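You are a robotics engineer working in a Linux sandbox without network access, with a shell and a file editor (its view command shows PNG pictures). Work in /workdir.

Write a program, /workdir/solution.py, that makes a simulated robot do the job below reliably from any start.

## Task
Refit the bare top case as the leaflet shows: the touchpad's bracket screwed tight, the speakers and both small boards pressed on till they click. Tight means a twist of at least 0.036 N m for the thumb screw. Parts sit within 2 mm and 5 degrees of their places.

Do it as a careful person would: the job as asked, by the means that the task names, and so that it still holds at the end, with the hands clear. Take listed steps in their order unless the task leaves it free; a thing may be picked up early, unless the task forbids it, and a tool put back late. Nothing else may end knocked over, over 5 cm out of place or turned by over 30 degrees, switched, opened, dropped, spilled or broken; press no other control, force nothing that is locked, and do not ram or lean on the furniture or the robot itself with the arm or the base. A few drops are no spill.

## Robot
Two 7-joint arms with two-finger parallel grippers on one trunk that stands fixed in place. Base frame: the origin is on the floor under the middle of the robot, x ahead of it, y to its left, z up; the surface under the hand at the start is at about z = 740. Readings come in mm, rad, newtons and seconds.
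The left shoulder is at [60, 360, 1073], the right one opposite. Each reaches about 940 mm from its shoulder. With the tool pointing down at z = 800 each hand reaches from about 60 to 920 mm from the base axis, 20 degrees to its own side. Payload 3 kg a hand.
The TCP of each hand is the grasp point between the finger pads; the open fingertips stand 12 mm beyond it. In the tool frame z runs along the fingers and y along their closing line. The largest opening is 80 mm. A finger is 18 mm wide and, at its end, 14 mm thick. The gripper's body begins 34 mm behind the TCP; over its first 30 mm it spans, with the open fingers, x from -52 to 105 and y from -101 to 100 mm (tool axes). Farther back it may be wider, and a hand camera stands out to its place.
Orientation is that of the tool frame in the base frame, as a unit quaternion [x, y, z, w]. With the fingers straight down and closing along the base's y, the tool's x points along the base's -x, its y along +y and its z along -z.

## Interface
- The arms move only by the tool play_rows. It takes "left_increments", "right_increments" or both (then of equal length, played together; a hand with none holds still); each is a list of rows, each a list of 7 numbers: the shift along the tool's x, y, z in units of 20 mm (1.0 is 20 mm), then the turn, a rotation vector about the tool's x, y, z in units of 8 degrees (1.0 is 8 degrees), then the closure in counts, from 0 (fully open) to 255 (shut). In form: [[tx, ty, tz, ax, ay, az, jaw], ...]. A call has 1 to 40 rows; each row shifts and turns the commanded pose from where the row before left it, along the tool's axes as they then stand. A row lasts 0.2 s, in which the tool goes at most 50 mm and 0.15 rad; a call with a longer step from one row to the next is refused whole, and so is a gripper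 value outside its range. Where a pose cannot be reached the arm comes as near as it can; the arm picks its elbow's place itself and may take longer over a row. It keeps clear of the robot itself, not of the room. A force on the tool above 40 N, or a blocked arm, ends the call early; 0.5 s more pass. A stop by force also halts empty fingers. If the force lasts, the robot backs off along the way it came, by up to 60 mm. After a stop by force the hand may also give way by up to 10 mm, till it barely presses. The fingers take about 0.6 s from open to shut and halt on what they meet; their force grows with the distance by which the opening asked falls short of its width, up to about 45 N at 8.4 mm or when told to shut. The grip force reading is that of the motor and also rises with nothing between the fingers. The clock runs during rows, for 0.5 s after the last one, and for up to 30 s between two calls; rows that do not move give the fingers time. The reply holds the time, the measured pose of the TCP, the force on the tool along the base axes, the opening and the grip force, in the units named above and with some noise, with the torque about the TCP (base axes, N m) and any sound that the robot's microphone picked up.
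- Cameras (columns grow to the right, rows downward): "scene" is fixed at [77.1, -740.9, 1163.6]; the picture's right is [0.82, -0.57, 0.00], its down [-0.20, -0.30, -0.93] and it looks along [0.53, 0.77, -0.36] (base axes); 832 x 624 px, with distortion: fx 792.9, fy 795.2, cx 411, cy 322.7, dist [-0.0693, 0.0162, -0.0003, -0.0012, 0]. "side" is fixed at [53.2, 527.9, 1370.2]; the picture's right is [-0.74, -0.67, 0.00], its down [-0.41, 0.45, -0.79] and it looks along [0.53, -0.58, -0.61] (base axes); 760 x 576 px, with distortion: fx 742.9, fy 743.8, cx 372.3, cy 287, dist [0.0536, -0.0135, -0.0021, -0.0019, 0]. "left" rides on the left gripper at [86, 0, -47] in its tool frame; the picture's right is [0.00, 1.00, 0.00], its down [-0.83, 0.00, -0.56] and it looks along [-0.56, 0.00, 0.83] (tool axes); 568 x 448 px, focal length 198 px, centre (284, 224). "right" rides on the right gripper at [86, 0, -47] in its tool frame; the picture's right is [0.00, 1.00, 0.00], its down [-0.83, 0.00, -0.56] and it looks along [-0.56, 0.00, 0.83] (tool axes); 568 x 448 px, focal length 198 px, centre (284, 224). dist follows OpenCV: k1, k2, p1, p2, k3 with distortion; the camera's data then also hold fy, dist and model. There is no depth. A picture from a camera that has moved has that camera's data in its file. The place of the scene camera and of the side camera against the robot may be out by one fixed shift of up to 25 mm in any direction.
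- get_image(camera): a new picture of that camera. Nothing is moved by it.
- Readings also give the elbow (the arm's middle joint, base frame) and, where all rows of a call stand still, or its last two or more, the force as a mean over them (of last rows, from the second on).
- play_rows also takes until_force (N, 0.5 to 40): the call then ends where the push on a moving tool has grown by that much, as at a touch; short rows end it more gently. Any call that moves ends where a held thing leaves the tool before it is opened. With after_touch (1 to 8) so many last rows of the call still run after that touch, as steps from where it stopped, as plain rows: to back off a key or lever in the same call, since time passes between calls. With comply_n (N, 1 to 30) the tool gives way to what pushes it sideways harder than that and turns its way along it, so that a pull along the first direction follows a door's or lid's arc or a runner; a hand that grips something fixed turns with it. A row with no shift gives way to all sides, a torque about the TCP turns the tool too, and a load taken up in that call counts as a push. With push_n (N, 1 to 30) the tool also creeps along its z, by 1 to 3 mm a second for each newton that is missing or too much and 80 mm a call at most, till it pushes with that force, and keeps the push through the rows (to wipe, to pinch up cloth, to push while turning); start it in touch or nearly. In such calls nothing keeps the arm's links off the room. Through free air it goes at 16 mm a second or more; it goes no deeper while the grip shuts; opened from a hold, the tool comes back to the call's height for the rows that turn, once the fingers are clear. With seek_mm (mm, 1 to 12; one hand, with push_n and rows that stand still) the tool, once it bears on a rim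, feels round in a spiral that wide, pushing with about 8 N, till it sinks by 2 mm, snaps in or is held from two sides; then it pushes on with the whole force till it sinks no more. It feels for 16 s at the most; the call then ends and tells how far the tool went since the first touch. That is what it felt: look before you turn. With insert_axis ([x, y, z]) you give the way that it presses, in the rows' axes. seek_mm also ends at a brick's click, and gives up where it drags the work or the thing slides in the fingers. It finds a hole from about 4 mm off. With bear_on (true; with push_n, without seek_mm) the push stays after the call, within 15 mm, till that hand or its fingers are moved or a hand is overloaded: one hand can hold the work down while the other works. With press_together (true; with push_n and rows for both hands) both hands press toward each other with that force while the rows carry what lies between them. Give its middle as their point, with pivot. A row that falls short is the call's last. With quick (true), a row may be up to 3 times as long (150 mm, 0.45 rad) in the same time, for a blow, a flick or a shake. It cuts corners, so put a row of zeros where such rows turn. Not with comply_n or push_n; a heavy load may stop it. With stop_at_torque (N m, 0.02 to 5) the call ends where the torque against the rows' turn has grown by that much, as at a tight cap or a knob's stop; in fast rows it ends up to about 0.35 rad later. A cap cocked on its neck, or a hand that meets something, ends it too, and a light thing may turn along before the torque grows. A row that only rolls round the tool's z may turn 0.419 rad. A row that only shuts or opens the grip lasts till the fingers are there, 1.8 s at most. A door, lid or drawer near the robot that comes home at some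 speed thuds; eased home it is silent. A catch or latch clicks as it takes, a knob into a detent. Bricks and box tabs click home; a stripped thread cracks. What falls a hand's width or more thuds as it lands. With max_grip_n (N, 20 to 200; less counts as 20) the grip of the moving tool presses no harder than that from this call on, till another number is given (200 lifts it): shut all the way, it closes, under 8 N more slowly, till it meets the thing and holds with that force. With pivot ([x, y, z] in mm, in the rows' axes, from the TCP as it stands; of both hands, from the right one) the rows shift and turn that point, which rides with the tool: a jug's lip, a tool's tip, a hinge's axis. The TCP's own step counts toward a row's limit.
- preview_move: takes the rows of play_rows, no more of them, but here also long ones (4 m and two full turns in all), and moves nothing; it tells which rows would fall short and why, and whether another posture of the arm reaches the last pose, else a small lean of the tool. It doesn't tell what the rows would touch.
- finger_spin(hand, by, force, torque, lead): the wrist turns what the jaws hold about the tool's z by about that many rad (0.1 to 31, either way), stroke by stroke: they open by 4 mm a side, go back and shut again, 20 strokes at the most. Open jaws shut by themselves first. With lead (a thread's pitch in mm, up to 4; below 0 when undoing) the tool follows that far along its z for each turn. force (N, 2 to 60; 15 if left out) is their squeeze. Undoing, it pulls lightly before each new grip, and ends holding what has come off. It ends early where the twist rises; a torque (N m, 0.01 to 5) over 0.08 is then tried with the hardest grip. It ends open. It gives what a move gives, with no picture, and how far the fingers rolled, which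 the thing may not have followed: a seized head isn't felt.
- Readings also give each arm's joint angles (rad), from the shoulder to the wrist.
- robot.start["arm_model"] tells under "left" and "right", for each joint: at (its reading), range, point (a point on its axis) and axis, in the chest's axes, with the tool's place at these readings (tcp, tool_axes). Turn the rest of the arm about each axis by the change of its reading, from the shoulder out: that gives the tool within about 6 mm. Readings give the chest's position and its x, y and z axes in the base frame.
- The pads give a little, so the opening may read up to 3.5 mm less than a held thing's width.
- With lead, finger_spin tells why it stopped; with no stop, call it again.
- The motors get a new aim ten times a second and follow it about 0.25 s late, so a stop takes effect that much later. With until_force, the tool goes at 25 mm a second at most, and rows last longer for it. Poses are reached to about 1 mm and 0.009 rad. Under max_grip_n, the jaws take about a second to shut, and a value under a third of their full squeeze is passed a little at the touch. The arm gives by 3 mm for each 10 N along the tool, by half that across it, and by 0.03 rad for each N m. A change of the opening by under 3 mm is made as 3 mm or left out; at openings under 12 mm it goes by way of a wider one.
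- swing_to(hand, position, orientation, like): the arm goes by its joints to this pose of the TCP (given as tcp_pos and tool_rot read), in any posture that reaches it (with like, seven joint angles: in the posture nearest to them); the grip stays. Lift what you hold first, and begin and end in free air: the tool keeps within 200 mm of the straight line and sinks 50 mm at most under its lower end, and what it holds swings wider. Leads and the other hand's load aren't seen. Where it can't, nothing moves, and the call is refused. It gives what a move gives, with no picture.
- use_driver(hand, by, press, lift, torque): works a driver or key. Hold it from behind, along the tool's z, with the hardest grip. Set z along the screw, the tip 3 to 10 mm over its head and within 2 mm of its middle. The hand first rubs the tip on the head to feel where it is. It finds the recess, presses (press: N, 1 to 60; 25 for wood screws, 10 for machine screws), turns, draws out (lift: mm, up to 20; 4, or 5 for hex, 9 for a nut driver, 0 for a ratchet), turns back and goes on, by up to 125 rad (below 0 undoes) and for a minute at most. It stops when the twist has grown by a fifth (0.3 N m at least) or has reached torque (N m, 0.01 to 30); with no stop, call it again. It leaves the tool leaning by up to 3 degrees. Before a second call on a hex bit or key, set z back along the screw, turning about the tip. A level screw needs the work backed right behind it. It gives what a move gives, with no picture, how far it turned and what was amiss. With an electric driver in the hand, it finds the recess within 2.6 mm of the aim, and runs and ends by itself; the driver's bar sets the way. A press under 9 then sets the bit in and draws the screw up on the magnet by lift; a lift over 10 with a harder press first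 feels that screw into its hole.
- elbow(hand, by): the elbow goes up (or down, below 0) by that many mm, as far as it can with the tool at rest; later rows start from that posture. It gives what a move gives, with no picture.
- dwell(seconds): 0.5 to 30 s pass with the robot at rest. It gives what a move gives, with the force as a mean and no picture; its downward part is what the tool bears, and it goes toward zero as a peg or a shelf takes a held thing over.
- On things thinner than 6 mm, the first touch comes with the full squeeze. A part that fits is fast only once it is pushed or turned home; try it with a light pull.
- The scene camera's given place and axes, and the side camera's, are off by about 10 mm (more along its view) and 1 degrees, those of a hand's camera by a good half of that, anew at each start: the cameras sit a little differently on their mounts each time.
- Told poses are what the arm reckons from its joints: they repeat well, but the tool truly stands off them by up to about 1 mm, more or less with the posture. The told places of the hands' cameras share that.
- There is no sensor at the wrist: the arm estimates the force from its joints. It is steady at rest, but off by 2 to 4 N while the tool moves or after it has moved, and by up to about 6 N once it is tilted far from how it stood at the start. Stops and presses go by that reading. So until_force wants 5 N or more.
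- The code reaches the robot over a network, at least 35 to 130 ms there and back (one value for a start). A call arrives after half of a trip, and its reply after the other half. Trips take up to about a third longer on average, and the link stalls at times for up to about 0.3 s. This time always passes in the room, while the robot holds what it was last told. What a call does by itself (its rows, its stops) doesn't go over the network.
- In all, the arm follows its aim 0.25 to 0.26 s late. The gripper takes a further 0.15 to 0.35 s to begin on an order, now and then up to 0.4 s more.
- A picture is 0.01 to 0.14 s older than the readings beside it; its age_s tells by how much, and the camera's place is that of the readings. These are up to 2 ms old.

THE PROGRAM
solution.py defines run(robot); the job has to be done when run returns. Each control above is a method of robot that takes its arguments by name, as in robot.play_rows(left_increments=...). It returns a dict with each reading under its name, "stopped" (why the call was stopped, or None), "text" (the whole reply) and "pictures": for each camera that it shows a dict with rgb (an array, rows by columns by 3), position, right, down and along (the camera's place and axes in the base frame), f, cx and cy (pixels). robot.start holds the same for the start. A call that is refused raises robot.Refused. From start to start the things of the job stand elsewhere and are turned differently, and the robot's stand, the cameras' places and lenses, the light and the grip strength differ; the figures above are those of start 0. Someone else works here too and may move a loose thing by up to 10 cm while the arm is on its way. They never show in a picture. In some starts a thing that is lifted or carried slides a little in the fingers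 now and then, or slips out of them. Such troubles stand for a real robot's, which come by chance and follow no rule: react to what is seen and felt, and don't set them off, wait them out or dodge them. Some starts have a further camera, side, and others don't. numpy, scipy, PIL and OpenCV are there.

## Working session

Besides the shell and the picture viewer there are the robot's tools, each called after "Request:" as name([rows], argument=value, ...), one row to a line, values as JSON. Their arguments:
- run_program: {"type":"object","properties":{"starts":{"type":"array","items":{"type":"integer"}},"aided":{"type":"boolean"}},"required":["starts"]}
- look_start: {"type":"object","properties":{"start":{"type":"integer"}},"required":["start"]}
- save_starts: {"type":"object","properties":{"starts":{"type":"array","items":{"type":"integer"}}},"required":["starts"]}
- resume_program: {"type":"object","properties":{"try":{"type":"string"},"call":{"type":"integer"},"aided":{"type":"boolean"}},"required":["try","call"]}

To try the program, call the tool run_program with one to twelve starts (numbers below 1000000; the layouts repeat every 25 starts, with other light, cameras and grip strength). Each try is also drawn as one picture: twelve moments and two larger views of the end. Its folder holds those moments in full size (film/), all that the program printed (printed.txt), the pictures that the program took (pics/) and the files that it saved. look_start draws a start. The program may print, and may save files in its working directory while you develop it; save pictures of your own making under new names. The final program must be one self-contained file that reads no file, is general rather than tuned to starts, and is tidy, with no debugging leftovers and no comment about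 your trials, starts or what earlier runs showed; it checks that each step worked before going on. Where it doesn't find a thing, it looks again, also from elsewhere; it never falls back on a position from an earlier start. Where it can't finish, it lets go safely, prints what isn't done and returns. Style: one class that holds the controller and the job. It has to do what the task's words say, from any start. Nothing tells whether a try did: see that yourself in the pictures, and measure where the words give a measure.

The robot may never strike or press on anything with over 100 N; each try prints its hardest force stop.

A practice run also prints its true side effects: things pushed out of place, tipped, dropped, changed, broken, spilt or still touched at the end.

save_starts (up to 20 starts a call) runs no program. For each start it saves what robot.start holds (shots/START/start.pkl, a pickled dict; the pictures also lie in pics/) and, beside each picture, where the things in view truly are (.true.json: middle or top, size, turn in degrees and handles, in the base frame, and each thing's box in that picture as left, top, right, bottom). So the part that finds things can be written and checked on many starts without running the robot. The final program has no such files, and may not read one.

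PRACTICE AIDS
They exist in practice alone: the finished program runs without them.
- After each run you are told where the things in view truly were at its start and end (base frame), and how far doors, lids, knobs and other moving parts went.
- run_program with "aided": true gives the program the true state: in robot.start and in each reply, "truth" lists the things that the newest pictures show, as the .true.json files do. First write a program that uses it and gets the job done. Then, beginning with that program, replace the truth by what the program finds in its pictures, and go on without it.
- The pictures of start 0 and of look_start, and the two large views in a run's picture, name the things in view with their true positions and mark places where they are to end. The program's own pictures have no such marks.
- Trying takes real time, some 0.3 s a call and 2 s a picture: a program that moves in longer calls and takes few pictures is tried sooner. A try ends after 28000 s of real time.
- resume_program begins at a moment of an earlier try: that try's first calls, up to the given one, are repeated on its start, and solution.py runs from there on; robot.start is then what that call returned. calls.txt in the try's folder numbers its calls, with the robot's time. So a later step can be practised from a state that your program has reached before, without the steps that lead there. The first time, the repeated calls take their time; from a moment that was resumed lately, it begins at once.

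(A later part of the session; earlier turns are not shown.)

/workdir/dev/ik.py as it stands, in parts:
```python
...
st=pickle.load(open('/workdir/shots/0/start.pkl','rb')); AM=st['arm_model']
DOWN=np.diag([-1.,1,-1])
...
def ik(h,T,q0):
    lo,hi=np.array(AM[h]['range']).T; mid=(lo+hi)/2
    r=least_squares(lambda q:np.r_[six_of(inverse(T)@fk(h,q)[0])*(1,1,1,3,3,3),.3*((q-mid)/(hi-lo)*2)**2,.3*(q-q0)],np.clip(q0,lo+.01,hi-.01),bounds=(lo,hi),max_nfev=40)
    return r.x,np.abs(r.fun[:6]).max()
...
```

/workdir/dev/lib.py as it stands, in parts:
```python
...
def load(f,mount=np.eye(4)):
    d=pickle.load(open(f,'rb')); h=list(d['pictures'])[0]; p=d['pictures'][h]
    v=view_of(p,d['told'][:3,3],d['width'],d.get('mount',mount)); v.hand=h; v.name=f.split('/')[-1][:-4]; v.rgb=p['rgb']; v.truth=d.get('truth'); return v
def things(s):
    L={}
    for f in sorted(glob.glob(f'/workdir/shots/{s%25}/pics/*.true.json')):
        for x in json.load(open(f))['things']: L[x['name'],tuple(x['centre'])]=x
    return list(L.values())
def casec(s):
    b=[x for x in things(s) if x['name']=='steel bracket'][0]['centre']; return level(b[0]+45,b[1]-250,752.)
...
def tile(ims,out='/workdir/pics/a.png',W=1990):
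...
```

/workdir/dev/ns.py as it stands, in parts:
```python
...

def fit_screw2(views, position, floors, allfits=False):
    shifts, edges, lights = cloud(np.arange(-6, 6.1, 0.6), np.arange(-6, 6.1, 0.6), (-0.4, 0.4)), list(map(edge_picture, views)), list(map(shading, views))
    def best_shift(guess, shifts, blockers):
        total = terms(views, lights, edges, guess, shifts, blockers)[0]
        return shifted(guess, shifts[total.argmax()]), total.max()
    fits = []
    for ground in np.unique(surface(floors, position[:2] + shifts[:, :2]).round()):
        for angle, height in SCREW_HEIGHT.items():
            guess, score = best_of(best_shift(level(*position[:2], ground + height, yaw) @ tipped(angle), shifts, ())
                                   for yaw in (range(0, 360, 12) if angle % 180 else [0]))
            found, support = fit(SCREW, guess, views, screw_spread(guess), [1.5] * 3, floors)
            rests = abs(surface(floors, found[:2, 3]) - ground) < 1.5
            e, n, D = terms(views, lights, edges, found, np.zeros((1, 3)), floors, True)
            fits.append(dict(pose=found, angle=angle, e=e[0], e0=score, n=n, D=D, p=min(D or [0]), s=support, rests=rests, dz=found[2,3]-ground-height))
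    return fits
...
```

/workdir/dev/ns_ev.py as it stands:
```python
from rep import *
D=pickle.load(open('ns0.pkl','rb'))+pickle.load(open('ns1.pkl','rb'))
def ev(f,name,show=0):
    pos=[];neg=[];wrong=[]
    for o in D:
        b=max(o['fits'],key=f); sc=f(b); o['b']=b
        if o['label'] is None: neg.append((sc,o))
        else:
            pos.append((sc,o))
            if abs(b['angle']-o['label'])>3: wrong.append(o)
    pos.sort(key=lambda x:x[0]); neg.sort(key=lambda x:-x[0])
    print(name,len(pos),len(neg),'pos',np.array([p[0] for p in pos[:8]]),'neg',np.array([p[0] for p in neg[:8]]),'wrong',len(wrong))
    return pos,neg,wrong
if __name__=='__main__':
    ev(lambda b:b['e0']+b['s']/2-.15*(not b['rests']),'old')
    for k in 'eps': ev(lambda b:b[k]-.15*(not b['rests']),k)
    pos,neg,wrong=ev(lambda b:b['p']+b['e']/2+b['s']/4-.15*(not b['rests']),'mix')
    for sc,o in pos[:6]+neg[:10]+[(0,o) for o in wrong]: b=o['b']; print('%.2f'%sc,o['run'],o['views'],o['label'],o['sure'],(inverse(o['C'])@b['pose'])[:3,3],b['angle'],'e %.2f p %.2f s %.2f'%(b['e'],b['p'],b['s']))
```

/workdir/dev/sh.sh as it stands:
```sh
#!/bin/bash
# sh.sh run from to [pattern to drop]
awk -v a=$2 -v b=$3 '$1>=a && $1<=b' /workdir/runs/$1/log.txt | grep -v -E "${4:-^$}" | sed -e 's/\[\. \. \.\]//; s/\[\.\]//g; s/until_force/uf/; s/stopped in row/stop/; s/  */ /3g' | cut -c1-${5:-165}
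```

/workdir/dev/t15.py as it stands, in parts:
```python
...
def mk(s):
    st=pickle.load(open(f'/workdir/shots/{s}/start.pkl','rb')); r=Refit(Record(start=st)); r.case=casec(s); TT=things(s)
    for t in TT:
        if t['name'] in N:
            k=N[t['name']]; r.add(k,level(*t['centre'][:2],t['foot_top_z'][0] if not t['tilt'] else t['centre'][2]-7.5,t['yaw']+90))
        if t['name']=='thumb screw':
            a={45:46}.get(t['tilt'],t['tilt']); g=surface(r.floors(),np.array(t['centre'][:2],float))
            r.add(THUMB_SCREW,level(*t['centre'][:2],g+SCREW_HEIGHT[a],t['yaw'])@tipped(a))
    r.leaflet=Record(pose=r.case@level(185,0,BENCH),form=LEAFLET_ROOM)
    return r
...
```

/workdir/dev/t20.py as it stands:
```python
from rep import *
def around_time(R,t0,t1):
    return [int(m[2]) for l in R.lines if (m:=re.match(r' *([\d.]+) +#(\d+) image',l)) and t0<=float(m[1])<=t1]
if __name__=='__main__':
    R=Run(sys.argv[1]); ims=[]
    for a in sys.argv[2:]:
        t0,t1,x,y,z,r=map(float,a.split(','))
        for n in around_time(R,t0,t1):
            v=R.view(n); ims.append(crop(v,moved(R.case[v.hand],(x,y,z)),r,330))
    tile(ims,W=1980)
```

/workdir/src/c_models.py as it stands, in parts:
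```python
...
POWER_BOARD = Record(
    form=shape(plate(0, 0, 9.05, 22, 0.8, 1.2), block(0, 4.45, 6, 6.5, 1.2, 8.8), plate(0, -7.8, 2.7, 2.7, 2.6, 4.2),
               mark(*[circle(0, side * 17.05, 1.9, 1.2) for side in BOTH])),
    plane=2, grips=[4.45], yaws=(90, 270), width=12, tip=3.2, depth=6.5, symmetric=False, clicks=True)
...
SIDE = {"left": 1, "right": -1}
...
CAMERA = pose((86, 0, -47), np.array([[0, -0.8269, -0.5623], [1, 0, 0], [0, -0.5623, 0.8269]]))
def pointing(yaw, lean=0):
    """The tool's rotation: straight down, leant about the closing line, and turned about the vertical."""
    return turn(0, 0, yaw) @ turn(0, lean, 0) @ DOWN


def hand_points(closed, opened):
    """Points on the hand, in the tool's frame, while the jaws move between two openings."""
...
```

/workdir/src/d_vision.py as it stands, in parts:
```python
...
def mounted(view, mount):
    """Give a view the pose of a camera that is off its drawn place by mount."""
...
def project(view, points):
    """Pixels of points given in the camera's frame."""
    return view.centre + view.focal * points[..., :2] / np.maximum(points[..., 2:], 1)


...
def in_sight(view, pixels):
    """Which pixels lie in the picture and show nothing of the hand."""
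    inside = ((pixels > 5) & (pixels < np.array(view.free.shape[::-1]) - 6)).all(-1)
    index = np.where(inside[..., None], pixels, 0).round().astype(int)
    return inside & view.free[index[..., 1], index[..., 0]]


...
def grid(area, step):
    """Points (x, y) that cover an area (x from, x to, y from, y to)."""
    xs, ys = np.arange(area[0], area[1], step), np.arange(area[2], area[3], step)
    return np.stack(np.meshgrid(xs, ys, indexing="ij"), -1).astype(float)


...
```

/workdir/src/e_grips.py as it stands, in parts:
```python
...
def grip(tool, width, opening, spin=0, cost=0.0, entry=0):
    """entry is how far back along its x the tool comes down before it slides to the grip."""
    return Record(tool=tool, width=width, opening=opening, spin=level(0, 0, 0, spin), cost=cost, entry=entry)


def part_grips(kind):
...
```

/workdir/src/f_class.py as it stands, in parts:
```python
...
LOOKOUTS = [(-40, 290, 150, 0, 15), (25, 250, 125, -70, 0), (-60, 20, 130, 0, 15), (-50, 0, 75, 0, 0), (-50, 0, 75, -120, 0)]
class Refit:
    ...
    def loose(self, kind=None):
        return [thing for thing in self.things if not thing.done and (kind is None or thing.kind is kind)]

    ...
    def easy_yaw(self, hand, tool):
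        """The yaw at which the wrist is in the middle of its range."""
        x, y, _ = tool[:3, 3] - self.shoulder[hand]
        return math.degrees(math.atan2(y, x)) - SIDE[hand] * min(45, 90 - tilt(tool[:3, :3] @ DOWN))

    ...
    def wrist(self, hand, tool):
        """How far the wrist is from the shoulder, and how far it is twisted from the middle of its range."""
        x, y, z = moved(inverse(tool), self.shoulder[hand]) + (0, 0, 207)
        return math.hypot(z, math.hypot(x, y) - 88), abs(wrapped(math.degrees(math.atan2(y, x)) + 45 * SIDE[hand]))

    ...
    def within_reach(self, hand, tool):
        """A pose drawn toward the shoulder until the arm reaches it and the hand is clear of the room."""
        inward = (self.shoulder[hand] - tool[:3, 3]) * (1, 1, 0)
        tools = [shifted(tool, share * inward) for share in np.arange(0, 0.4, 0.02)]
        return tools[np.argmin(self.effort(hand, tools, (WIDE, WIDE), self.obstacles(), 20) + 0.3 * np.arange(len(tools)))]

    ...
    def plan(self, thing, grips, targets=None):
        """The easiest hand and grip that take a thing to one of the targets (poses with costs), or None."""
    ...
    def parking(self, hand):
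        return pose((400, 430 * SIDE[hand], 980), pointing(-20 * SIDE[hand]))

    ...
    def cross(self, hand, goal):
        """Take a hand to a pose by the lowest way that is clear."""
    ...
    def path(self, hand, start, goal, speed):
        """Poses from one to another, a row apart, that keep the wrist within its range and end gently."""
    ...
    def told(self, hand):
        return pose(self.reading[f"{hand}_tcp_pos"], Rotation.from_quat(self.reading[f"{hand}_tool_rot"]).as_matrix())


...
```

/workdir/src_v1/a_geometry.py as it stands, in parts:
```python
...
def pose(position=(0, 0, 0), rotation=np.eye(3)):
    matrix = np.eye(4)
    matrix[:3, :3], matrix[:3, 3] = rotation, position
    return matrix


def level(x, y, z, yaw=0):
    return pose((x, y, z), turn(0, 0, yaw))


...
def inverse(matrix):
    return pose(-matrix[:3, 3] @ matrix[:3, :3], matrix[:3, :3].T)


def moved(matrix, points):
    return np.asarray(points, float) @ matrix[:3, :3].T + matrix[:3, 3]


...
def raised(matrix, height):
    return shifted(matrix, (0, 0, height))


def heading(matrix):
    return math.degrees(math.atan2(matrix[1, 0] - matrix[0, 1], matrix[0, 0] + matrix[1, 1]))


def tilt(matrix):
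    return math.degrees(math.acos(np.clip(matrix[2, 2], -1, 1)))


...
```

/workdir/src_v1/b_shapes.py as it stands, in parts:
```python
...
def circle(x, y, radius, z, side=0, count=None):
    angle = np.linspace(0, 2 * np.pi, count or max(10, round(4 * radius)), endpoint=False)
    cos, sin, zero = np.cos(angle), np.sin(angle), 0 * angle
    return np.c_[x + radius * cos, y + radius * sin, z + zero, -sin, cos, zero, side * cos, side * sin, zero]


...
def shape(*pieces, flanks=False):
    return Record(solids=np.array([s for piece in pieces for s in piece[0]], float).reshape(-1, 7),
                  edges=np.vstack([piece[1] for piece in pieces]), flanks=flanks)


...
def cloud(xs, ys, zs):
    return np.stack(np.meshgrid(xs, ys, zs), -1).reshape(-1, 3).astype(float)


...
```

View /workdir/start0/pics/000_scene.png

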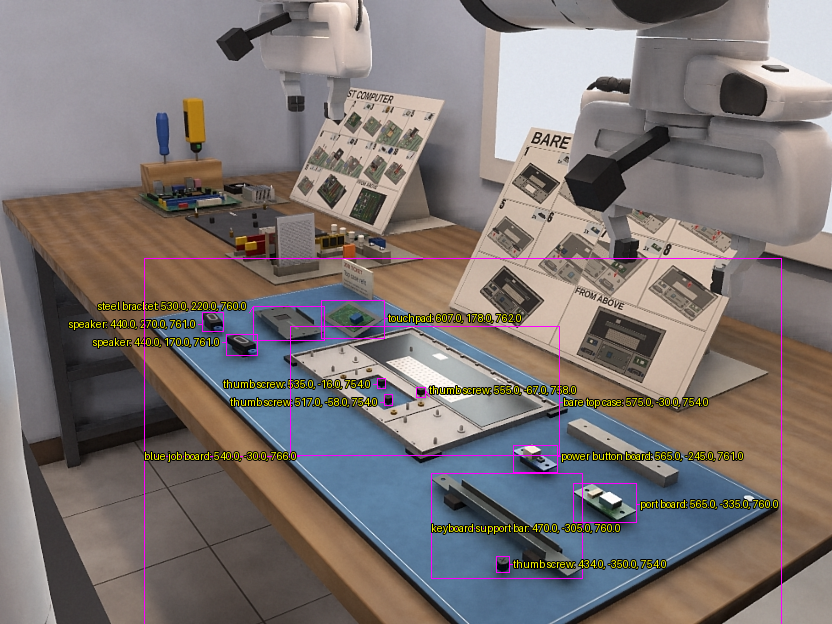

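```bash
cd /workdir/dev; cat > t22.py <<'E'
from lib import *
for s in range(25):
    c=casec(s); o=[]
    for t in things(s):
        if t['name']=='thumb screw':
            p=moved(inverse(c),t['centre']); o.append('(%4.0f %4.0f %2.0f t%d)'%(*p,t['tilt']))
    print(s,c[:2,3],*o)
E
python t22.py; cat ds.py | head -60; cat t21.py | head -60
```

```text
0 [575. -30.] ( -58  -28  2 t0) (-141 -320  2 t0) ( -40   14  2 t0) ( -20  -37  6 t0)
1 [675. -30.] ( -65   33  1 t90) ( -64  -32  2 t0) ( -19 -159  2 t0) (  81 -366  2 t0)
2 [725.  20.] (-195  -17  2 t0) (-141 -121  2 t0) ( -39 -180  2 t0) (  56 -361  2 t0)
3 [625.  20.] ( 121 -328  2 t0) (  89 -351  2 t0) (-168 -112  2 t0) (  28 -346  2 t0)
4 [775. -30.] (  40 -254  2 t0) (-190  -46  2 t0) (  99 -398 -7 t90) (  40 -302  2 t0)
5 [675. -30.] ( -15   52  6 t0) (-147  -13  2 t0) (-158  -60  2 t0) ( -24  -13  6 t0)
6 [675.  70.] ( -70 -108  6 t0) (-225 -159 -6 t0) ( 103 -367  2 t0) (  27 -288  2 t0)
7 [625. 120.] (-156 -109  2 t0) (-203 -268  2 t0) ( -70 -115  6 t0) ( 113 -293  2 t0)
8 [625.  20.] (  -5  113  7 t0) (-115   27  2 t180) (-193 -304  2 t0) ( -60 -401 -7 t90)
9 [675.  70.] ( -39  -71  6 t0) (-137 -348  2 t0) ( 120 -319  2 t0) ( 144 -284 -6 t0)
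10 [675.  70.] ( 146 -237 -7 t90) (-217 -229 -7 t90) ( 163 -310 -7 t90) (-152 -277  2 t0)
11 [675. -80.] ( 105 -248  2 t0) ( -48 -185  2 t0) (   3 -114  7 t180) ( -29 -399 -6 t0)
12 [675. -30.] ( -82 -113  6 t0) ( 111 -181  2 t0) (   7    7  7 t0) ( -49 -365  2 t0)
13 [625. -30.] (-152  -97  2 t0) (  26 -386  2 t0) (-145  -65  2 t0) (-165 -314  2 t0)
14 [675. 120.] ( -11 -121  6 t0) ( -58 -340  2 t0) (  -7  -69  7 t0) ( 149 -220 -6 t0)
15 [725. 120.] (-101 -381  2 t0) (-102   -1  1 t90) ( -75 -341  2 t0) (-172 -172  2 t0)
16 [775.  70.] ( 145 -293 -6 t0) (-175 -131  2 t0) (  86 -174  2 t0) (-132  -63  2 t0)
17 [625. 120.] (  32 -397 -6 t0) ( 119 -384  2 t0) ( -60 -113  6 t0) (-151 -303  2 t0)
18 [625.  20.] (-132  -28  2 t0) ( -45 -388  2 t0) ( 142 -264 -8 t45) ( -76 -115  5 t90)
19 [775. 120.] (-141  -66  2 t0) (-115  -52  2 t0) (  38 -377  2 t0) ( 105 -245  2 t0)
20 [725.  70.] (-179 -240  2 t0) (-160  -15  2 t0) (  24 -236  2 t0) (  77 -159  2 t0)
21 [625. -30.] (-232 -155 -6 t180) (-200 -294  2 t0) (  57 -198  2 t0) (  10 -350  2 t0)
22 [725.  20.] (-144 -148  2 t0) (-146  -35  2 t0) (-177 -343  2 t0) ( -33 -167  2 t180)
23 [625. -30.] ( -60  -96  6 t0) (-171 -191  2 t0) (  10 -387  2 t0) ( -21  -78  6 t0)
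24 [575. -80.] ( -38  -31  2 t0) ( -38 -163  2 t0) ( -90  -50  6 t0) (-171 -282  2 t0)
"""dataset of close looks at screw candidates"""
from rep import *
out=[]
P=r'<([-\d.]+) ([-\d.]+) ([-\d.]+) y([-\d.]+) t([-\d.]+)>'
for d in sorted(glob.glob('/workdir/runs/01[56]_*')):
    run=d.split('/')[-1]; R=Run(run); C0=casec(R.start)
    TS=[(np.array(t['centre'][:2])-C0[:2,3],t['tilt'],t['yaw']) for t in things(R.start) if t['name']=='thumb screw']
    ims=[]; br=False; seen={}; gone=set()
    for i,l in enumerate(R.lines):
        if m:=re.search(r'#(\d+) image',l): ims.append(int(m[1]))
        if 'persist thumb screw 1' in l: br=True
        if run=='016_start115' and l[:6].strip() and float(l[:6])>610: break
        if m:=re.search(r'(pick|sweep) screw'+P,l):
            for k,t in enumerate(TS):
                if np.linalg.norm(t[0]-(float(m[2]),float(m[3])))<6: gone.add(k)
        if m:=re.search(r'recognise screw'+P,l): centre=np.array([float(m[1]),float(m[2])]); vs=ims[-3:]; first=True
        if m:=re.search(r'fit_screw \[\. \. \.\] \[ *([-\d.]+) +([-\d.]+) +([-\d.]+) *\].*-> \['+P+r' ([\d.]+)\]',l):
            f=[float(x) for x in m.groups()]; near=[k for k,t in enumerate(TS) if k not in gone and np.linalg.norm(t[0]-f[3:5])<7]
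            out.append(dict(run=run,views=vs,pos=f[:3],found=f[3:8],score=f[8],bracket=br,first=first,off=np.linalg.norm(centre-f[3:5]),truth=TS[near[0]] if near else None,t=float(l[:6]))); first=False
pickle.dump(out,open('ds.pkl','wb'))
print(len(out),sum(o['truth'] is not None for o in out),sum(o['first'] for o in out))
from ns_ev import *
f=lambda b:b['p']+b['e']/2+b['s']/4-.15*(not b['rests'])
ims=[]; runs={}
for a in sys.argv[1:]:
    run,n=a.split(','); R=runs.get(run) or runs.setdefault(run,Run(run))
    o=max([o for o in D if o['run']==run and o['views'][0]==int(n)],key=lambda o:max(map(f,o['fits']))); b=max(o['fits'],key=f)
    print(a,o['label'],[(x['angle'],(inverse(o['C'])@x['pose'])[:3,3].round(1).tolist(),'%.2f %.2f %.2f'%(x['e'],x['p'],x['s'])) for x in sorted(o['fits'],key=f)[::-1][:3]])
    for n in o['views']:
        v=R.view(n); ims.append(draw(crop(v,b['pose'][:3,3],16,220),v,SCREW,b['pose']))
tile(ims,W=1980)
```

```bash
cd /workdir/dev; cat > t23.py <<'E'
from t15 import *
def cover(r,looks):
    pts=grid((-300,260,-520,520),6); P=moved(r.case,np.dstack([pts,0*pts[...,0]]))
    D=[]
    for hand,side in SIDE.items():
        for x,y,z,yaw,lean in looks:
            T=r.within_reach(hand,r.case@pose((x,side*y,z),pointing(side*yaw,lean)))
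            v=mounted(Record(image=np.zeros((448,568,3)),focal=198,opening=80,centre=np.array([283.5,223.5]),told=T@CAMERA),np.eye(4))
            seen=moved(inverse(v.camera),P); u=project(v,seen); ok=in_sight(v,u)&(seen[...,2]>25)
            D.append(np.where(ok,np.linalg.norm(seen,axis=-1),999))
    return pts,np.sort(D,0)
def show(r,looks):
    pts,D=cover(r,looks); out=[]
    for k in (0,1):
        im=cv2.applyColorMap(np.clip((D[k]-100)/300*255,0,255).astype(np.uint8),cv2.COLORMAP_JET)
        im=cv2.resize(im,None,fx=3,fy=3,interpolation=0)
        f=lambda x,y:(int((y+520)/2),int((x+300)/2))
        cv2.rectangle(im,f(-205,-390),f(135,390),(255,255,255),1); cv2.rectangle(im,f(-94,-144),f(94,144),(255,255,255),1)
        out.append(im[::-1,::-1].copy())
    return out
if __name__=='__main__':
    ims=[]
    for s in (0,4):
        r=mk(s)
        for ahead,inward,lower,swing in [(0, 0, 0, 0), (50, -50, 30, -30), (-70, 60, 40, 20)]:
            ims+=show(r,[(x+ahead,y-inward*(y>100),max(z-lower,65),yaw+swing,lean) for x,y,z,yaw,lean in LOOKOUTS])
    tile(ims,W=2100)
E
python t23.py
```

```text
(no output)
```

View /workdir/pics/a.png

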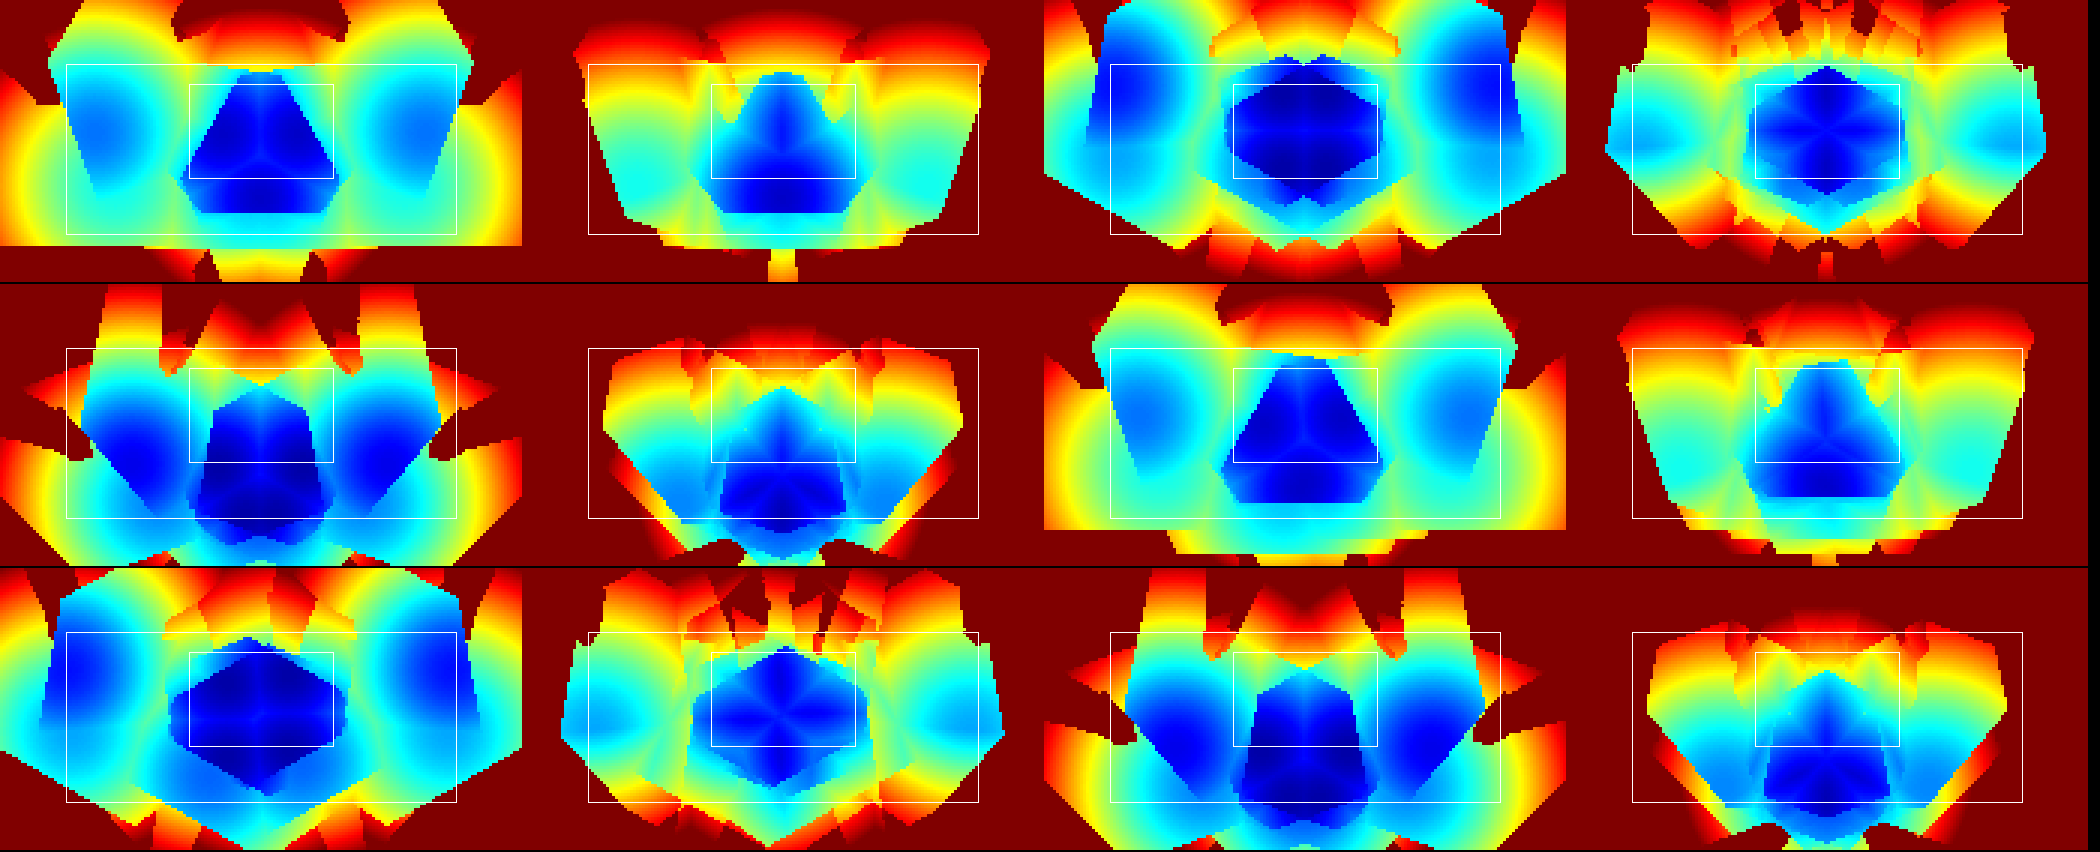

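```bash
cd /workdir; grep -n "persist power" runs/016_start119/log.txt | head -2; grep -n '!!' runs/016_start119/log.txt | awk '{print $1,$2,$3,$4,$5,$6,$7,$8,$9}' | head -20; grep -h -A1 -E "until_force=6" runs/016_start1{00,08,12,16,24}/log.txt | grep -B1 run_down | grep '#' | cut -c1-110 | head -24
```

```text
767: 900.1 persist power button board f
786: 907.7 confirm !! RuntimeError('it has been moved') 
787: 907.7 pick !! RuntimeError('it has been moved') 
788: 907.7 install !! RuntimeError('it has been moved') 
815: 927.3 pick !! RuntimeError('the fingers have missed it')
816: 927.3 install !! RuntimeError('the fingers have missed it')
837: 940.4 confirm !! RuntimeError('it has been moved') 
838: 940.4 pick !! RuntimeError('it has been moved') 
839: 940.4 install !! RuntimeError('it has been moved') 
866: 959.8 pick !! RuntimeError('the fingers have missed it')
867: 959.8 install !! RuntimeError('the fingers have missed it')
888: 973.0 confirm !! RuntimeError('it has been moved') 
889: 973.0 pick !! RuntimeError('it has been moved') 
890: 973.0 install !! RuntimeError('it has been moved') 
916: 991.5 pick !! RuntimeError('the fingers have missed it')
917: 991.5 install !! RuntimeError('the fingers have missed it')
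938:1004.7 confirm !! RuntimeError('it has been moved')  
939:1004.7 pick !! RuntimeError('it has been moved')  
940:1004.7 install !! RuntimeError('it has been moved')  
966:1023.0 pick !! RuntimeError('the fingers have missed it') 
967:1023.0 install !! RuntimeError('the fingers have missed it') 
 315.0   #187 r 7 <-32.0 54.3 20.0 y0.1 t0.2> w 8.9 F [0.0, -0.1, 1.3] until_force=6 stopped in row 6 (right h
 456.1   #238 r 7 <-68.6 54.7 20.5 y0.0 t0.2> w 8.9 F [-0.6, 1.1, 0.7] until_force=6 stopped in row 5 (right h
 602.7   #289 r 7 <-31.3 -54.3 20.6 y-0.5 t0.5> w 8.6 F [0.6, 1.5, 0.6] until_force=6 stopped in row 7 (right 
 738.5   #339 r 7 <-68.7 -54.7 20.0 y0.2 t0.3> w 8.9 F [0.7, 1.4, 0.0] until_force=6 stopped in row 7 (right h
 405.9   #222 r 7 <-32.1 55.0 20.5 y0.0 t0.3> w 8.7 F [0.2, 0.6, 3.7] until_force=6 stopped in row 6 (right ha
 540.6   #273 r 7 <-68.4 55.0 19.8 y0.3 t0.2> w 8.7 F [-2.0, -0.5, 4.5] until_force=6 stopped in row 6 (right 
1880.1   #873 r 7 <-33.1 -54.8 19.9 y0.0 t0.1> w 8.7 F [-0.9, 0.2, 4.4] until_force=6 stopped in row 6 (right 
2224.8   #1045 r 7 <-68.9 -54.2 20.3 y-0.1 t0.3> w 8.7 F [-0.3, -2.6, 1.5] until_force=6 stopped in row 7 (rig
 214.0   #125 l 7 <-32.0 54.6 20.0 y0.1 t0.3> w 8.5 F [-0.7, -0.8, -0.4] until_force=6 stopped in row 7 (left 
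 345.8   #175 l 7 <-68.5 54.5 21.0 y0.1 t0.3> w 8.8 F [0.7, 1.4, -1.3] until_force=6 stopped in row 7 (left ha
 480.2   #226 r 7 <-32.1 -54.6 20.5 y0.1 t0.3> w 8.5 F [0.1, 1.6, 2.2] until_force=6 stopped in row 6 (right h
 614.6   #278 r 7 <-67.7 -54.5 20.7 y0.5 t0.1> w 8.7 F [0.6, -0.3, 2.8] until_force=6 stopped in row 6 (right 
 216.6   #126 l 7 <-32.5 54.5 19.9 y0.0 t0.1> w 8.8 F [-0.1, -1.8, 1.3] until_force=6 stopped in row 7 (left h
 429.7   #219 l 7 <-67.4 55.3 20.0 y-0.1 t0.2> w 8.8 F [0.7, -0.5, -0.1] until_force=6 stopped in row 7 (left 
 708.3   #341 l 7 <-32.9 -54.3 19.6 y-0.3 t0.2> w 8.8 F [0.1, -0.7, 0.2] until_force=6 stopped in row 6 (left 
 995.7   #475 r 7 <-67.7 -54.6 20.1 y-0.2 t0.4> w 8.8 F [0.4, -0.3, 2.6] until_force=6 stopped in row 7 (right
 409.7   #234 l 7 <-32.6 54.5 20.1 y0.0 t0.5> w 8.6 F [0.9, 0.8, 0.0] until_force=6 stopped in row 7 (left han
 554.8   #287 l 7 <-68.1 54.7 21.0 y-0.3 t0.2> w 8.6 F [0.2, 0.1, 0.3] until_force=6 stopped in row 5 (left ha
 708.5   #343 r 7 <-32.1 -54.4 20.4 y0.5 t0.4> w 8.6 F [1.0, -0.6, 0.7] until_force=6 stopped in row 7 (right 
1435.1   #699 l 7 <-68.5 -54.1 20.2 y0.2 t0.4> w 8.6 F [-0.9, 1.3, 1.6] until_force=6 stopped in row 5 (left h
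```

```bash
cd /workdir; dev/sh.sh 016_start119 900 928 'fit_part|zzz' 150; cd dev; python t20.py 016_start119 900,928,120,-230,0,70
```

```text
 900.1    #384 image left
 900.1    recognise speaker<-68.4 -105.4 0.1 y0.2 t0.0>
 900.1    recognise -> <-68.6 -105.6 0.2 y0.2 t0.0> 
 900.1   sits speaker<-68.6 -105.6 0.2 y0.2 t0.0> <-69.0 -105.0 0.2 y0.0 t0.0> -> True 
 900.1  install -> True 
 900.1 persist -> True 
 900.1 persist power button board f
 900.1  install power <-31.1 105.0 2.0 y0.0 t0.0>
 900.1   make_room power<-9.1 -215.0 3.7 y0.6 t0.0> <-31.1 105.0 2.0 y0.0 t0.0>
 900.1   plan power<-9.1 -215.0 3.7 y0.6 t0.0> [18] [[<-31.1 105.0 2.0 y0.0 t0.0> 0]] -> plan(left c16.7 w12 <-31.1 105.0 2.0 y0.0 t0.0>) 
 900.1   examine power<-9.1 -215.0 3.7 y0.6 t0.0> left
 900.1    #385 l 7 <-98.3 -215.5 43.7 y0.1 t0.4> w 79.8 F [-1.1, -1.2, -0.9] 
 902.5    #386 image left
 902.5    #387 l 10 <-54.1 -137.1 43.4 y-59.7 t0.3> w 79.8 F [-0.6, -0.3, 0.1] 
 905.6    #388 image left
 905.6    recognise power<-9.1 -215.0 3.7 y0.6 t0.0>
 905.6    recognise -> <-8.8 -214.8 3.5 y0.7 t0.1> 
 905.6   plan power<-8.8 -214.8 3.5 y0.7 t0.1> [18] [[<-31.1 105.0 2.0 y0.0 t0.0> 0]] -> plan(left c15.8 w12 <-31.1 105.0 2.0 y0.0 t0.0>) 
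 905.6   pick power<-8.8 -214.8 3.5 y0.7 t0.1> plan(left c15.8 w12 <-31.1 105.0 2.0 y0.0 t0.0>)
 905.6    #389 l 22 <-43.4 -154.4 44.5 y-22.5 t7.4> w 20.4 F [0.9, -1.0, -0.8] 
 907.7    #390 image left
 907.7    confirm power<-8.8 -214.8 3.5 y0.7 t0.1> .
 907.7     fit power <-8.8 -214.8 3.5 y0.7 t0.1> [6] [4] [10] -> [<-8.8 -214.8 3.5 y0.7 t0.2> 0.81] 
 907.7     fit power <-8.8 -214.8 3.5 y0.7 t0.2> [6] [1.50 1.50] [10] -> [<-8.8 -214.8 3.5 y0.7 t0.2> 0.00] 
 907.7    confirm !! RuntimeError('it has been moved')
 907.7   pick !! RuntimeError('it has been moved')
 907.7  install !! RuntimeError('it has been moved')
 907.7  install power <-31.1 105.0 2.0 y0.0 t0.0>
 907.7   make_room power<-8.8 -214.8 3.5 y0.7 t0.1> <-31.1 105.0 2.0 y0.0 t0.0>
 907.7   plan power<-8.8 -214.8 3.5 y0.7 t0.1> [18] [[<-31.1 105.0 2.0 y0.0 t0.0> 0]] -> plan(left c15.8 w12 <-31.1 105.0 2.0 y0.0 t0.0>) 
 907.7   examine power<-8.8 -214.8 3.5 y0.7 t0.1> left
 907.7    #391 l 3 <-94.2 -184.5 43.6 y-20.3 t0.2> w 79.6 F [0.8, 0.0, -0.5] 
 909.8    #392 image left
 909.8    #393 l 25 <-52.0 -199.1 43.1 y159.6 t0.2> w 79.6 F [-0.3, -0.8, -0.3] 
 915.6    #394 image left
 915.6    recognise power<-8.8 -214.8 3.5 y0.7 t0.1>
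 915.6    recognise -> <-9.2 -214.7 4.2 y0.4 t0.0> 
 915.6   plan power<-9.2 -214.7 4.2 y0.4 t0.0> [18] [[<-31.1 105.0 2.0 y0.0 t0.0> 0]] -> plan(left c15.7 w12 <-31.1 105.0 2.0 y0.0 t0.0>) 
 915.6   pick power<-9.2 -214.7 4.2 y0.4 t0.0> plan(left c15.7 w12 <-31.1 105.0 2.0 y0.0 t0.0>)
 915.6    #395 l 40 <-41.6 -201.0 44.9 y-124.3 t7.8> w 19.9 F [-0.3, 0.2, -0.3] 
 918.8    #396 image left
 918.8    confirm power<-9.2 -214.7 4.2 y0.4 t0.0> .
 918.8     fit power <-9.2 -214.7 4.2 y0.4 t0.0> [6] [4] [10] -> [<-9.2 -214.7 4.2 y0.3 t0.1> 0.75] 
 918.8     fit power <-9.2 -214.7 4.2 y0.3 t0.1> [6] [1.50 1.50] [10] -> [<-9.1 -214.7 4.1 y0.3 t0.1> 0.71] 
 918.8    come_down left <-9.2 -209.3 22.5 y90.3 t30.1>
 918.8     settle left <-9.2 -209.3 32.5 y90.3 t30.1>
 918.8      #397 l 29 <-43.3 -200.2 44.3 y-120.3 t8.3> w 19.9 F [-0.9, -0.6, 0.1] 
 920.0      #398 l 4 <-65.0 -182.8 33.4 y-120.3 t8.3> w 19.9 F [0.0, -1.2, -0.3] 
 921.5      #399 l 4 <-78.9 -163.7 28.6 y-120.3 t8.3> w 19.9 F [-1.5, -0.8, 0.9] 
 923.0     #400 l 4 <-80.5 -165.8 23.2 y-120.3 t8.3> w 19.9 F [-0.9, -1.2, 0.6] uf=6 
 924.4     #401 l 1 <-80.6 -165.8 23.2 y-120.3 t8.3> w 19.9 F [-0.6, -1.1, 0.2] uf=6 
 925.5    #402 l 3 <-80.6 -165.8 23.2 y-120.3 t8.3> w 0.0 F [-0.8, -1.1, 0.6] max_grip_n=200 
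 927.3   pick !! RuntimeError('the fingers have missed it')
 927.3  install !! RuntimeError('the fingers have missed it')
 927.3  #403 l 3 <-80.6 -165.8 23.2 y-120.3 t8.3> w 6.1 F [-0.8, -1.1, 0.8] 
```

```bash
cd /workdir; ls runs/016_start119 | head; grep -E "^ *(389|395|397) " runs/016_start119/calls.txt | cut -c1-400; sed -n 389,390p runs/016_start119/calls.txt | cut -c1-300; cat dev/ik.py | head -70
```

```text
cal.pkl
calls.txt
film
film.png
log.txt
pics
printed.txt
solution.py
389 907.7 s play_rows
395 918.8 s play_rows
397 920.0 s play_rows
389 907.7 s play_rows
390 907.9 s get_image
from lib import *
st=pickle.load(open('/workdir/shots/0/start.pkl','rb')); AM=st['arm_model']
DOWN=np.diag([-1.,1,-1])
def tool(yaw,lean=0): return turn(0,0,yaw)@turn(0,lean,0)@DOWN
def fk(h,q):
    m=AM[h]; T=np.eye(4); pts=[]
    for j,a in zip([dict(at=a,point=p,axis=x) for a,p,x in zip(m['at'],m['point'],m['axis'])],q):
        R=turn(*np.degrees(a-j['at'])*np.array(j['axis'])); p=np.array(j['point']); pts.append(moved(T,p)); T=T@pose(p-R@p,R)
    return pose((0,0,1073))@T@pose(m['tcp'],np.array(m['tool_axes']).T),np.array(pts)+(0,0,1073)
def ik(h,T,q0):
    lo,hi=np.array(AM[h]['range']).T; mid=(lo+hi)/2
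    r=least_squares(lambda q:np.r_[six_of(inverse(T)@fk(h,q)[0])*(1,1,1,3,3,3),.3*((q-mid)/(hi-lo)*2)**2,.3*(q-q0)],np.clip(q0,lo+.01,hi-.01),bounds=(lo,hi),max_nfev=40)
    return r.x,np.abs(r.fun[:6]).max()
if __name__=='__main__':
  h='right'; q0=np.array(st['right_joint angles'])
  for P in ((420,0,860),(550,0,860)):
   for yaw,roll in [(y,r) for y in (-90,-135,-45) for r in (0,90,45)]:
    q=q0; A=fk(h,q0)[0]; worst=0
    B=pose(P,tool(yaw,90)@turn(0,0,-roll)); d=six_of(inverse(A)@B)
    for u in np.linspace(0,1,15):
        T=pose(A[:3,3]+u*(B[:3,3]-A[:3,3]),A[:3,:3]@turn(*(u*d[3:]))); q,e=ik(h,T,q); worst=max(worst,e)
    print(P,yaw,roll,B[:3,0].round(1),q,round(worst,1),fk(h,q)[1][[3,4,6]].round().tolist())
```

```bash
cd /workdir/dev; cat > t24.py <<'E'
from t15 import *
import ik
print(np.array(ik.AM['left']['range']).T, ik.AM['left']['at'])
r=mk(19); P=r.loose(POWER_BOARD)[0]; P.pose=r.case@level(-8.8,-214.8,3.5,0.7)
p=r.plan(P,part_grips(POWER_BOARD),[(r.case@level(-31.1,105,2),0)]); G=raised(P.pose@p.grip.tool,25); print(G,r.wrist('left',G),r.yaw('left',G),r.easy_yaw('left',G))
A=r.case@pose((-54.1,-137.1,43.4),pointing(-59.7))
q=np.array(ik.st['left_joint angles']); 
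for T in r.path('left',r.aim['left'],A,45): q,e=ik.ik('left',T,q)
print(q,e)
r.aim['left']=A; r.aim['right']=r.parking('right'); r.opening['left']=20
r.move=lambda hand,*goals,**k: globals().update(GO=goals); r.resume=lambda h:0
r.cross('left',G)
for T in [tool for a, b in zip((A, *GO), GO) for tool in r.path('left', a, b, 45)]:
    q,e=ik.ik('left',T,q); print((inverse(r.case)@T)[:3,3],round(heading(T[:3,:3]@DOWN)),round(tilt(T[:3,:3]@DOWN)),q,round(e,1),np.round(r.wrist('left',T)))
E
python t24.py
```

```text
[[-2.86 -1.73 -2.86  0.1  -2.86 -0.58 -3.65]
 [ 2.86  1.73  2.86  3.04  2.86  3.12  2.08]] [0.42115, -0.05672, 0.08343, 2.16456, 0.00524, 1.03411, 0.50265]
[[  0.01  -1.     0.01 766.13]
 [ -0.87  -0.01  -0.5  -89.4 ]
 [  0.5    0.    -0.87 798.85]
 [  0.     0.     0.     1.  ]] (708.2915540573638, 155.3395865792408) 90.7 -77.47341962196883
[ 0.45  1.04  0.11  1.16 -0.11  0.94 -0.47] 0.00018493702501750736
[ -51.87 -140.66   43.57] -52 1 [ 0.48  1.08  0.07  1.09 -0.09  1.   -0.35] 0.0 [685.  23.]
[ -49.64 -144.22   43.74] -45 3 [ 0.5   1.12  0.05  1.   -0.07  1.07 -0.23] 0.0 [694.  30.]
[ -47.42 -147.78   43.91] -37 4 [ 0.51  1.17  0.03  0.9  -0.04  1.15 -0.11] 0.0 [703.  38.]
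[ -45.19 -151.35   44.08] -30 6 [ 0.52  1.25  0.02  0.75 -0.02  1.25  0.01] 0.0 [712.  45.]
[ -42.96 -154.91   44.25] -23 7 [ 0.52  1.4   0.02  0.47 -0.    1.4   0.13] 0.8 [721.  53.]
[ -40.73 -158.47   44.42] -15 9 [ 0.51  1.4   0.05  0.47 -0.01  1.4   0.26] 4.7 [729.  60.]
[ -38.5  -162.03   44.59] -8 10 [ 0.5   1.4   0.07  0.47 -0.01  1.39  0.38] 7.9 [737.  67.]
[ -36.27 -165.59   44.76] 0 12 [ 0.49  1.4   0.11  0.47 -0.01  1.39  0.51] 10.1 [743.  74.]
[ -34.05 -169.15   44.93] 7 13 [ 0.47  1.4   0.14  0.47 -0.01  1.38  0.63] 11.3 [748.  81.]
[ -31.82 -172.71   45.1 ] 14 15 [ 0.45  1.41  0.18  0.47 -0.01  1.37  0.75] 11.5 [752.  88.]
[ -29.59 -176.28   45.27] 22 16 [ 0.43  1.41  0.22  0.47 -0.01  1.35  0.87] 12.8 [754.  95.]
[ -27.36 -179.84   45.44] 29 18 [ 0.42  1.42  0.27  0.47 -0.01  1.34  0.99] 14.2 [754. 102.]
[ -25.13 -183.4    45.61] 37 19 [ 0.4   1.43  0.31  0.47 -0.01  1.31  1.11] 14.7 [753. 108.]
[ -22.9  -186.96   45.78] 44 21 [ 0.38  1.44  0.35  0.47 -0.01  1.29  1.22] 14.1 [750. 115.]
[ -20.68 -190.52   45.95] 51 22 [ 0.37  1.45  0.38  0.47 -0.01  1.26  1.34] 12.6 [746. 122.]
[ -18.45 -194.08   46.12] 59 24 [ 0.36  1.45  0.42  0.47 -0.    1.22  1.45] 10.2 [740. 128.]
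[ -16.22 -197.64   46.29] 66 25 [ 0.35  1.46  0.45  0.47 -0.    1.19  1.56] 7.1 [734. 134.]
[ -13.99 -201.21   46.46] 74 27 [ 0.35  1.47  0.47  0.47 -0.    1.14  1.67] 3.4 [726. 141.]
[ -11.76 -204.77   46.63] 81 28 [0.39 1.53 0.39 0.37 0.09 1.14 1.77] 0.0 [718. 147.]
[  -9.53 -208.33   46.8 ] 88 30 [0.44 1.64 0.36 0.15 0.14 1.15 1.88] 0.0 [711. 153.]
[  -8.87 -209.4    46.85] 91 30 [0.46 1.67 0.33 0.11 0.17 1.15 1.92] 0.0 [708. 155.]
[  -8.87 -209.4    46.85] 91 30 [0.46 1.67 0.3  0.11 0.19 1.15 1.92] 0.0 [708. 155.]
```

```bash
cd /workdir; for r in 118 116; do echo == $r; grep -E 'pick !!' runs/016_start$r/log.txt | awk '{print $1,$6,$7,$8,$9}' | tr '\n' ';' | cut -c1-600; echo; done; grep -B12 -m1 "come_down !!" runs/016_start118/log.txt | cut -c1-150;  grep -B12 -m1 "come_down !!" runs/016_start116/log.txt | cut -c1-150
```

```text
== 118
588.2 have met something') ;613.0 have met something') ;636.8 have met something') ;656.5 have met something') ;676.4 have met something') ;700.9 have met something') ;726.1 have met something') ;748.6 have met something') ;772.0 have met something') ;795.8 have met something') ;820.6 have met something') ;844.6 have met something') ;

== 116
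903.6 have met something') ;919.0 been moved')  ;937.8 have met something') ;

 574.5     #270 r 27 <143.5 -265.3 27.4 y-5.2 t0.6> w 15.7 F [-0.6, -0.5, 0.1]  
 582.6     #271 image right
 582.6     confirm screw<144.3 -265.2 -6.4 y-35.7 t46.0> .
 582.6      fit screw <144.3 -265.2 -6.4 y-35.7 t46.0> [4] [1.   1.   1.   2.26 0.13 0.1 ] [4] [10] -> [<144.2 -265.1 -6.5 y-35.4 t46.0> 0.72] 
 582.6      fit screw <144.2 -265.1 -6.5 y-35.4 t46.0> [.] [6] [1.50 1.50] [10] -> [<144.2 -265.1 -6.6 y-35.4 t46.0> 0.80] 
 582.6     come_down right <144.3 -265.0 2.2 y116.9 t178.8>
 582.6      settle right <144.3 -265.0 12.2 y-4.8 t1.2>
 582.6       #272 r 3 <143.8 -265.3 12.5 y-4.6 t1.3> w 15.7 F [0.7, -0.6, 0.9]  
 583.9       #273 r 1 <143.7 -265.0 12.4 y-4.6 t1.3> w 15.7 F [0.8, -0.6, 0.9]  
 584.7       #274 r 1 <144.6 -264.6 12.1 y-4.6 t1.3> w 15.7 F [1.5, 0.0, 0.3]  
 585.5      #275 r 5 <144.3 -264.7 8.2 y-4.6 t1.3> w 15.7 F [1.0, -1.1, 0.8] until_force=6 stopped in row 5 (right hand): FORCE
 587.0      #276 r 2 <144.3 -264.6 8.2 y-4.6 t1.3> w 15.7 F [0.6, -1.5, 0.8] until_force=6 stopped in row 2 (right hand): FORCE
 588.2     come_down !! RuntimeError('the fingers have met something')
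 894.9     #404 r 20 <45.9 -175.4 64.9 y166.1 t1.8> w 52.1 F [-0.4, -0.3, 1.1]  
 896.6     #405 image right
 896.6     confirm screw<87.5 -174.8 3.4 y0.1 t0.0> .
 896.6      fit screw <87.5 -174.8 3.4 y0.1 t0.0> [4] [1.  1.  1.  0.1 0.1 0.1] [4] [10] -> [<87.4 -174.8 3.4 y0.1 t0.0> 0.67] 
 896.6      fit screw <87.4 -174.8 3.4 y0.1 t0.0> [.] [6] [1.50 1.50] [10] -> [<87.4 -174.8 3.4 y0.1 t0.0> 0.81] 
 896.6     come_down right <88.2 -174.0 15.2 y45.1 t20.0>
 896.6      settle right <88.2 -174.0 25.2 y45.1 t20.0>
 896.6       #406 r 17 <45.4 -175.8 64.5 y164.8 t2.1> w 17.6 F [-0.3, -0.1, 0.7]  
 897.5       #407 r 6 <38.8 -162.5 43.3 y164.7 t2.1> w 17.0 F [0.5, -0.5, 0.9]  
 898.9       #408 r 3 <35.2 -154.0 38.8 y164.8 t2.0> w 17.0 F [0.3, -1.6, 1.5]  
 899.9      #409 r 11 <36.8 -156.4 28.7 y164.7 t1.8> w 17.0 F [-0.1, 0.1, 2.2] until_force=6 
 902.0      #410 r 4 <36.2 -157.3 22.6 y164.7 t1.7> w 17.0 F [0.0, -0.1, 2.3] until_force=6 
 903.6     come_down !! RuntimeError('the fingers have met something')
```

```bash
cd /workdir/dev; cat > t25.py <<'E'
from lib import *
ims=[]
for s in (0,1,2,3,5):
  st=pickle.load(open(f'/workdir/shots/{s}/start.pkl','rb'))
  for cam in ('scene','side'):
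    if cam not in st['pictures']: continue
    p=st['pictures'][cam]; Rm=np.c_[p['right'],p['down'],p['along']]
    for h in SIDE:
        T=pose(st[h+'_tcp_pos'],Rotation.from_quat(st[h+'_tool_rot']).as_matrix())
        def pr(P):
            q=(moved(T,P)-p['position'])@Rm
            return cv2.projectPoints(q,np.zeros(3),np.zeros(3),np.array([[p['f'],0,p['cx']],[0,p.get('fy',p['f']),p['cy']],[0,0,1]]),np.array(p.get('dist',[0]*5),float))[0][:,0]
        c=pr(np.array([[0,0,-50.]]))[0]; H,W=p['rgb'].shape[:2]
        if not(20<c[0]<W-20 and 20<c[1]<H-20): continue
        k=np.linalg.norm(T[:3,3]-p['position'])/p['f']*1.6; M=np.array([[k,0,240-k*c[0]],[0,k,240-k*c[1]]])
        im=cv2.warpAffine(p['rgb'][...,::-1].copy(),M,(480,480),flags=cv2.INTER_CUBIC)
        for P,col in ((hand_points(80,80),(0,255,255)),(cloud([-52],np.linspace(-101,101,11),(-34,-64)),(0,0,255))):
            for q in pr(P)@M[:,:2].T+M[:,2]: cv2.circle(im,(int(q[0]),int(q[1])),1,col,-1)
        cv2.putText(im,f'{s} {cam} {h}',(3,14),0,.5,(0,0,255)); ims.append(im)
tile(ims[:8])
E
python t25.py
```

```text
(no output)
```

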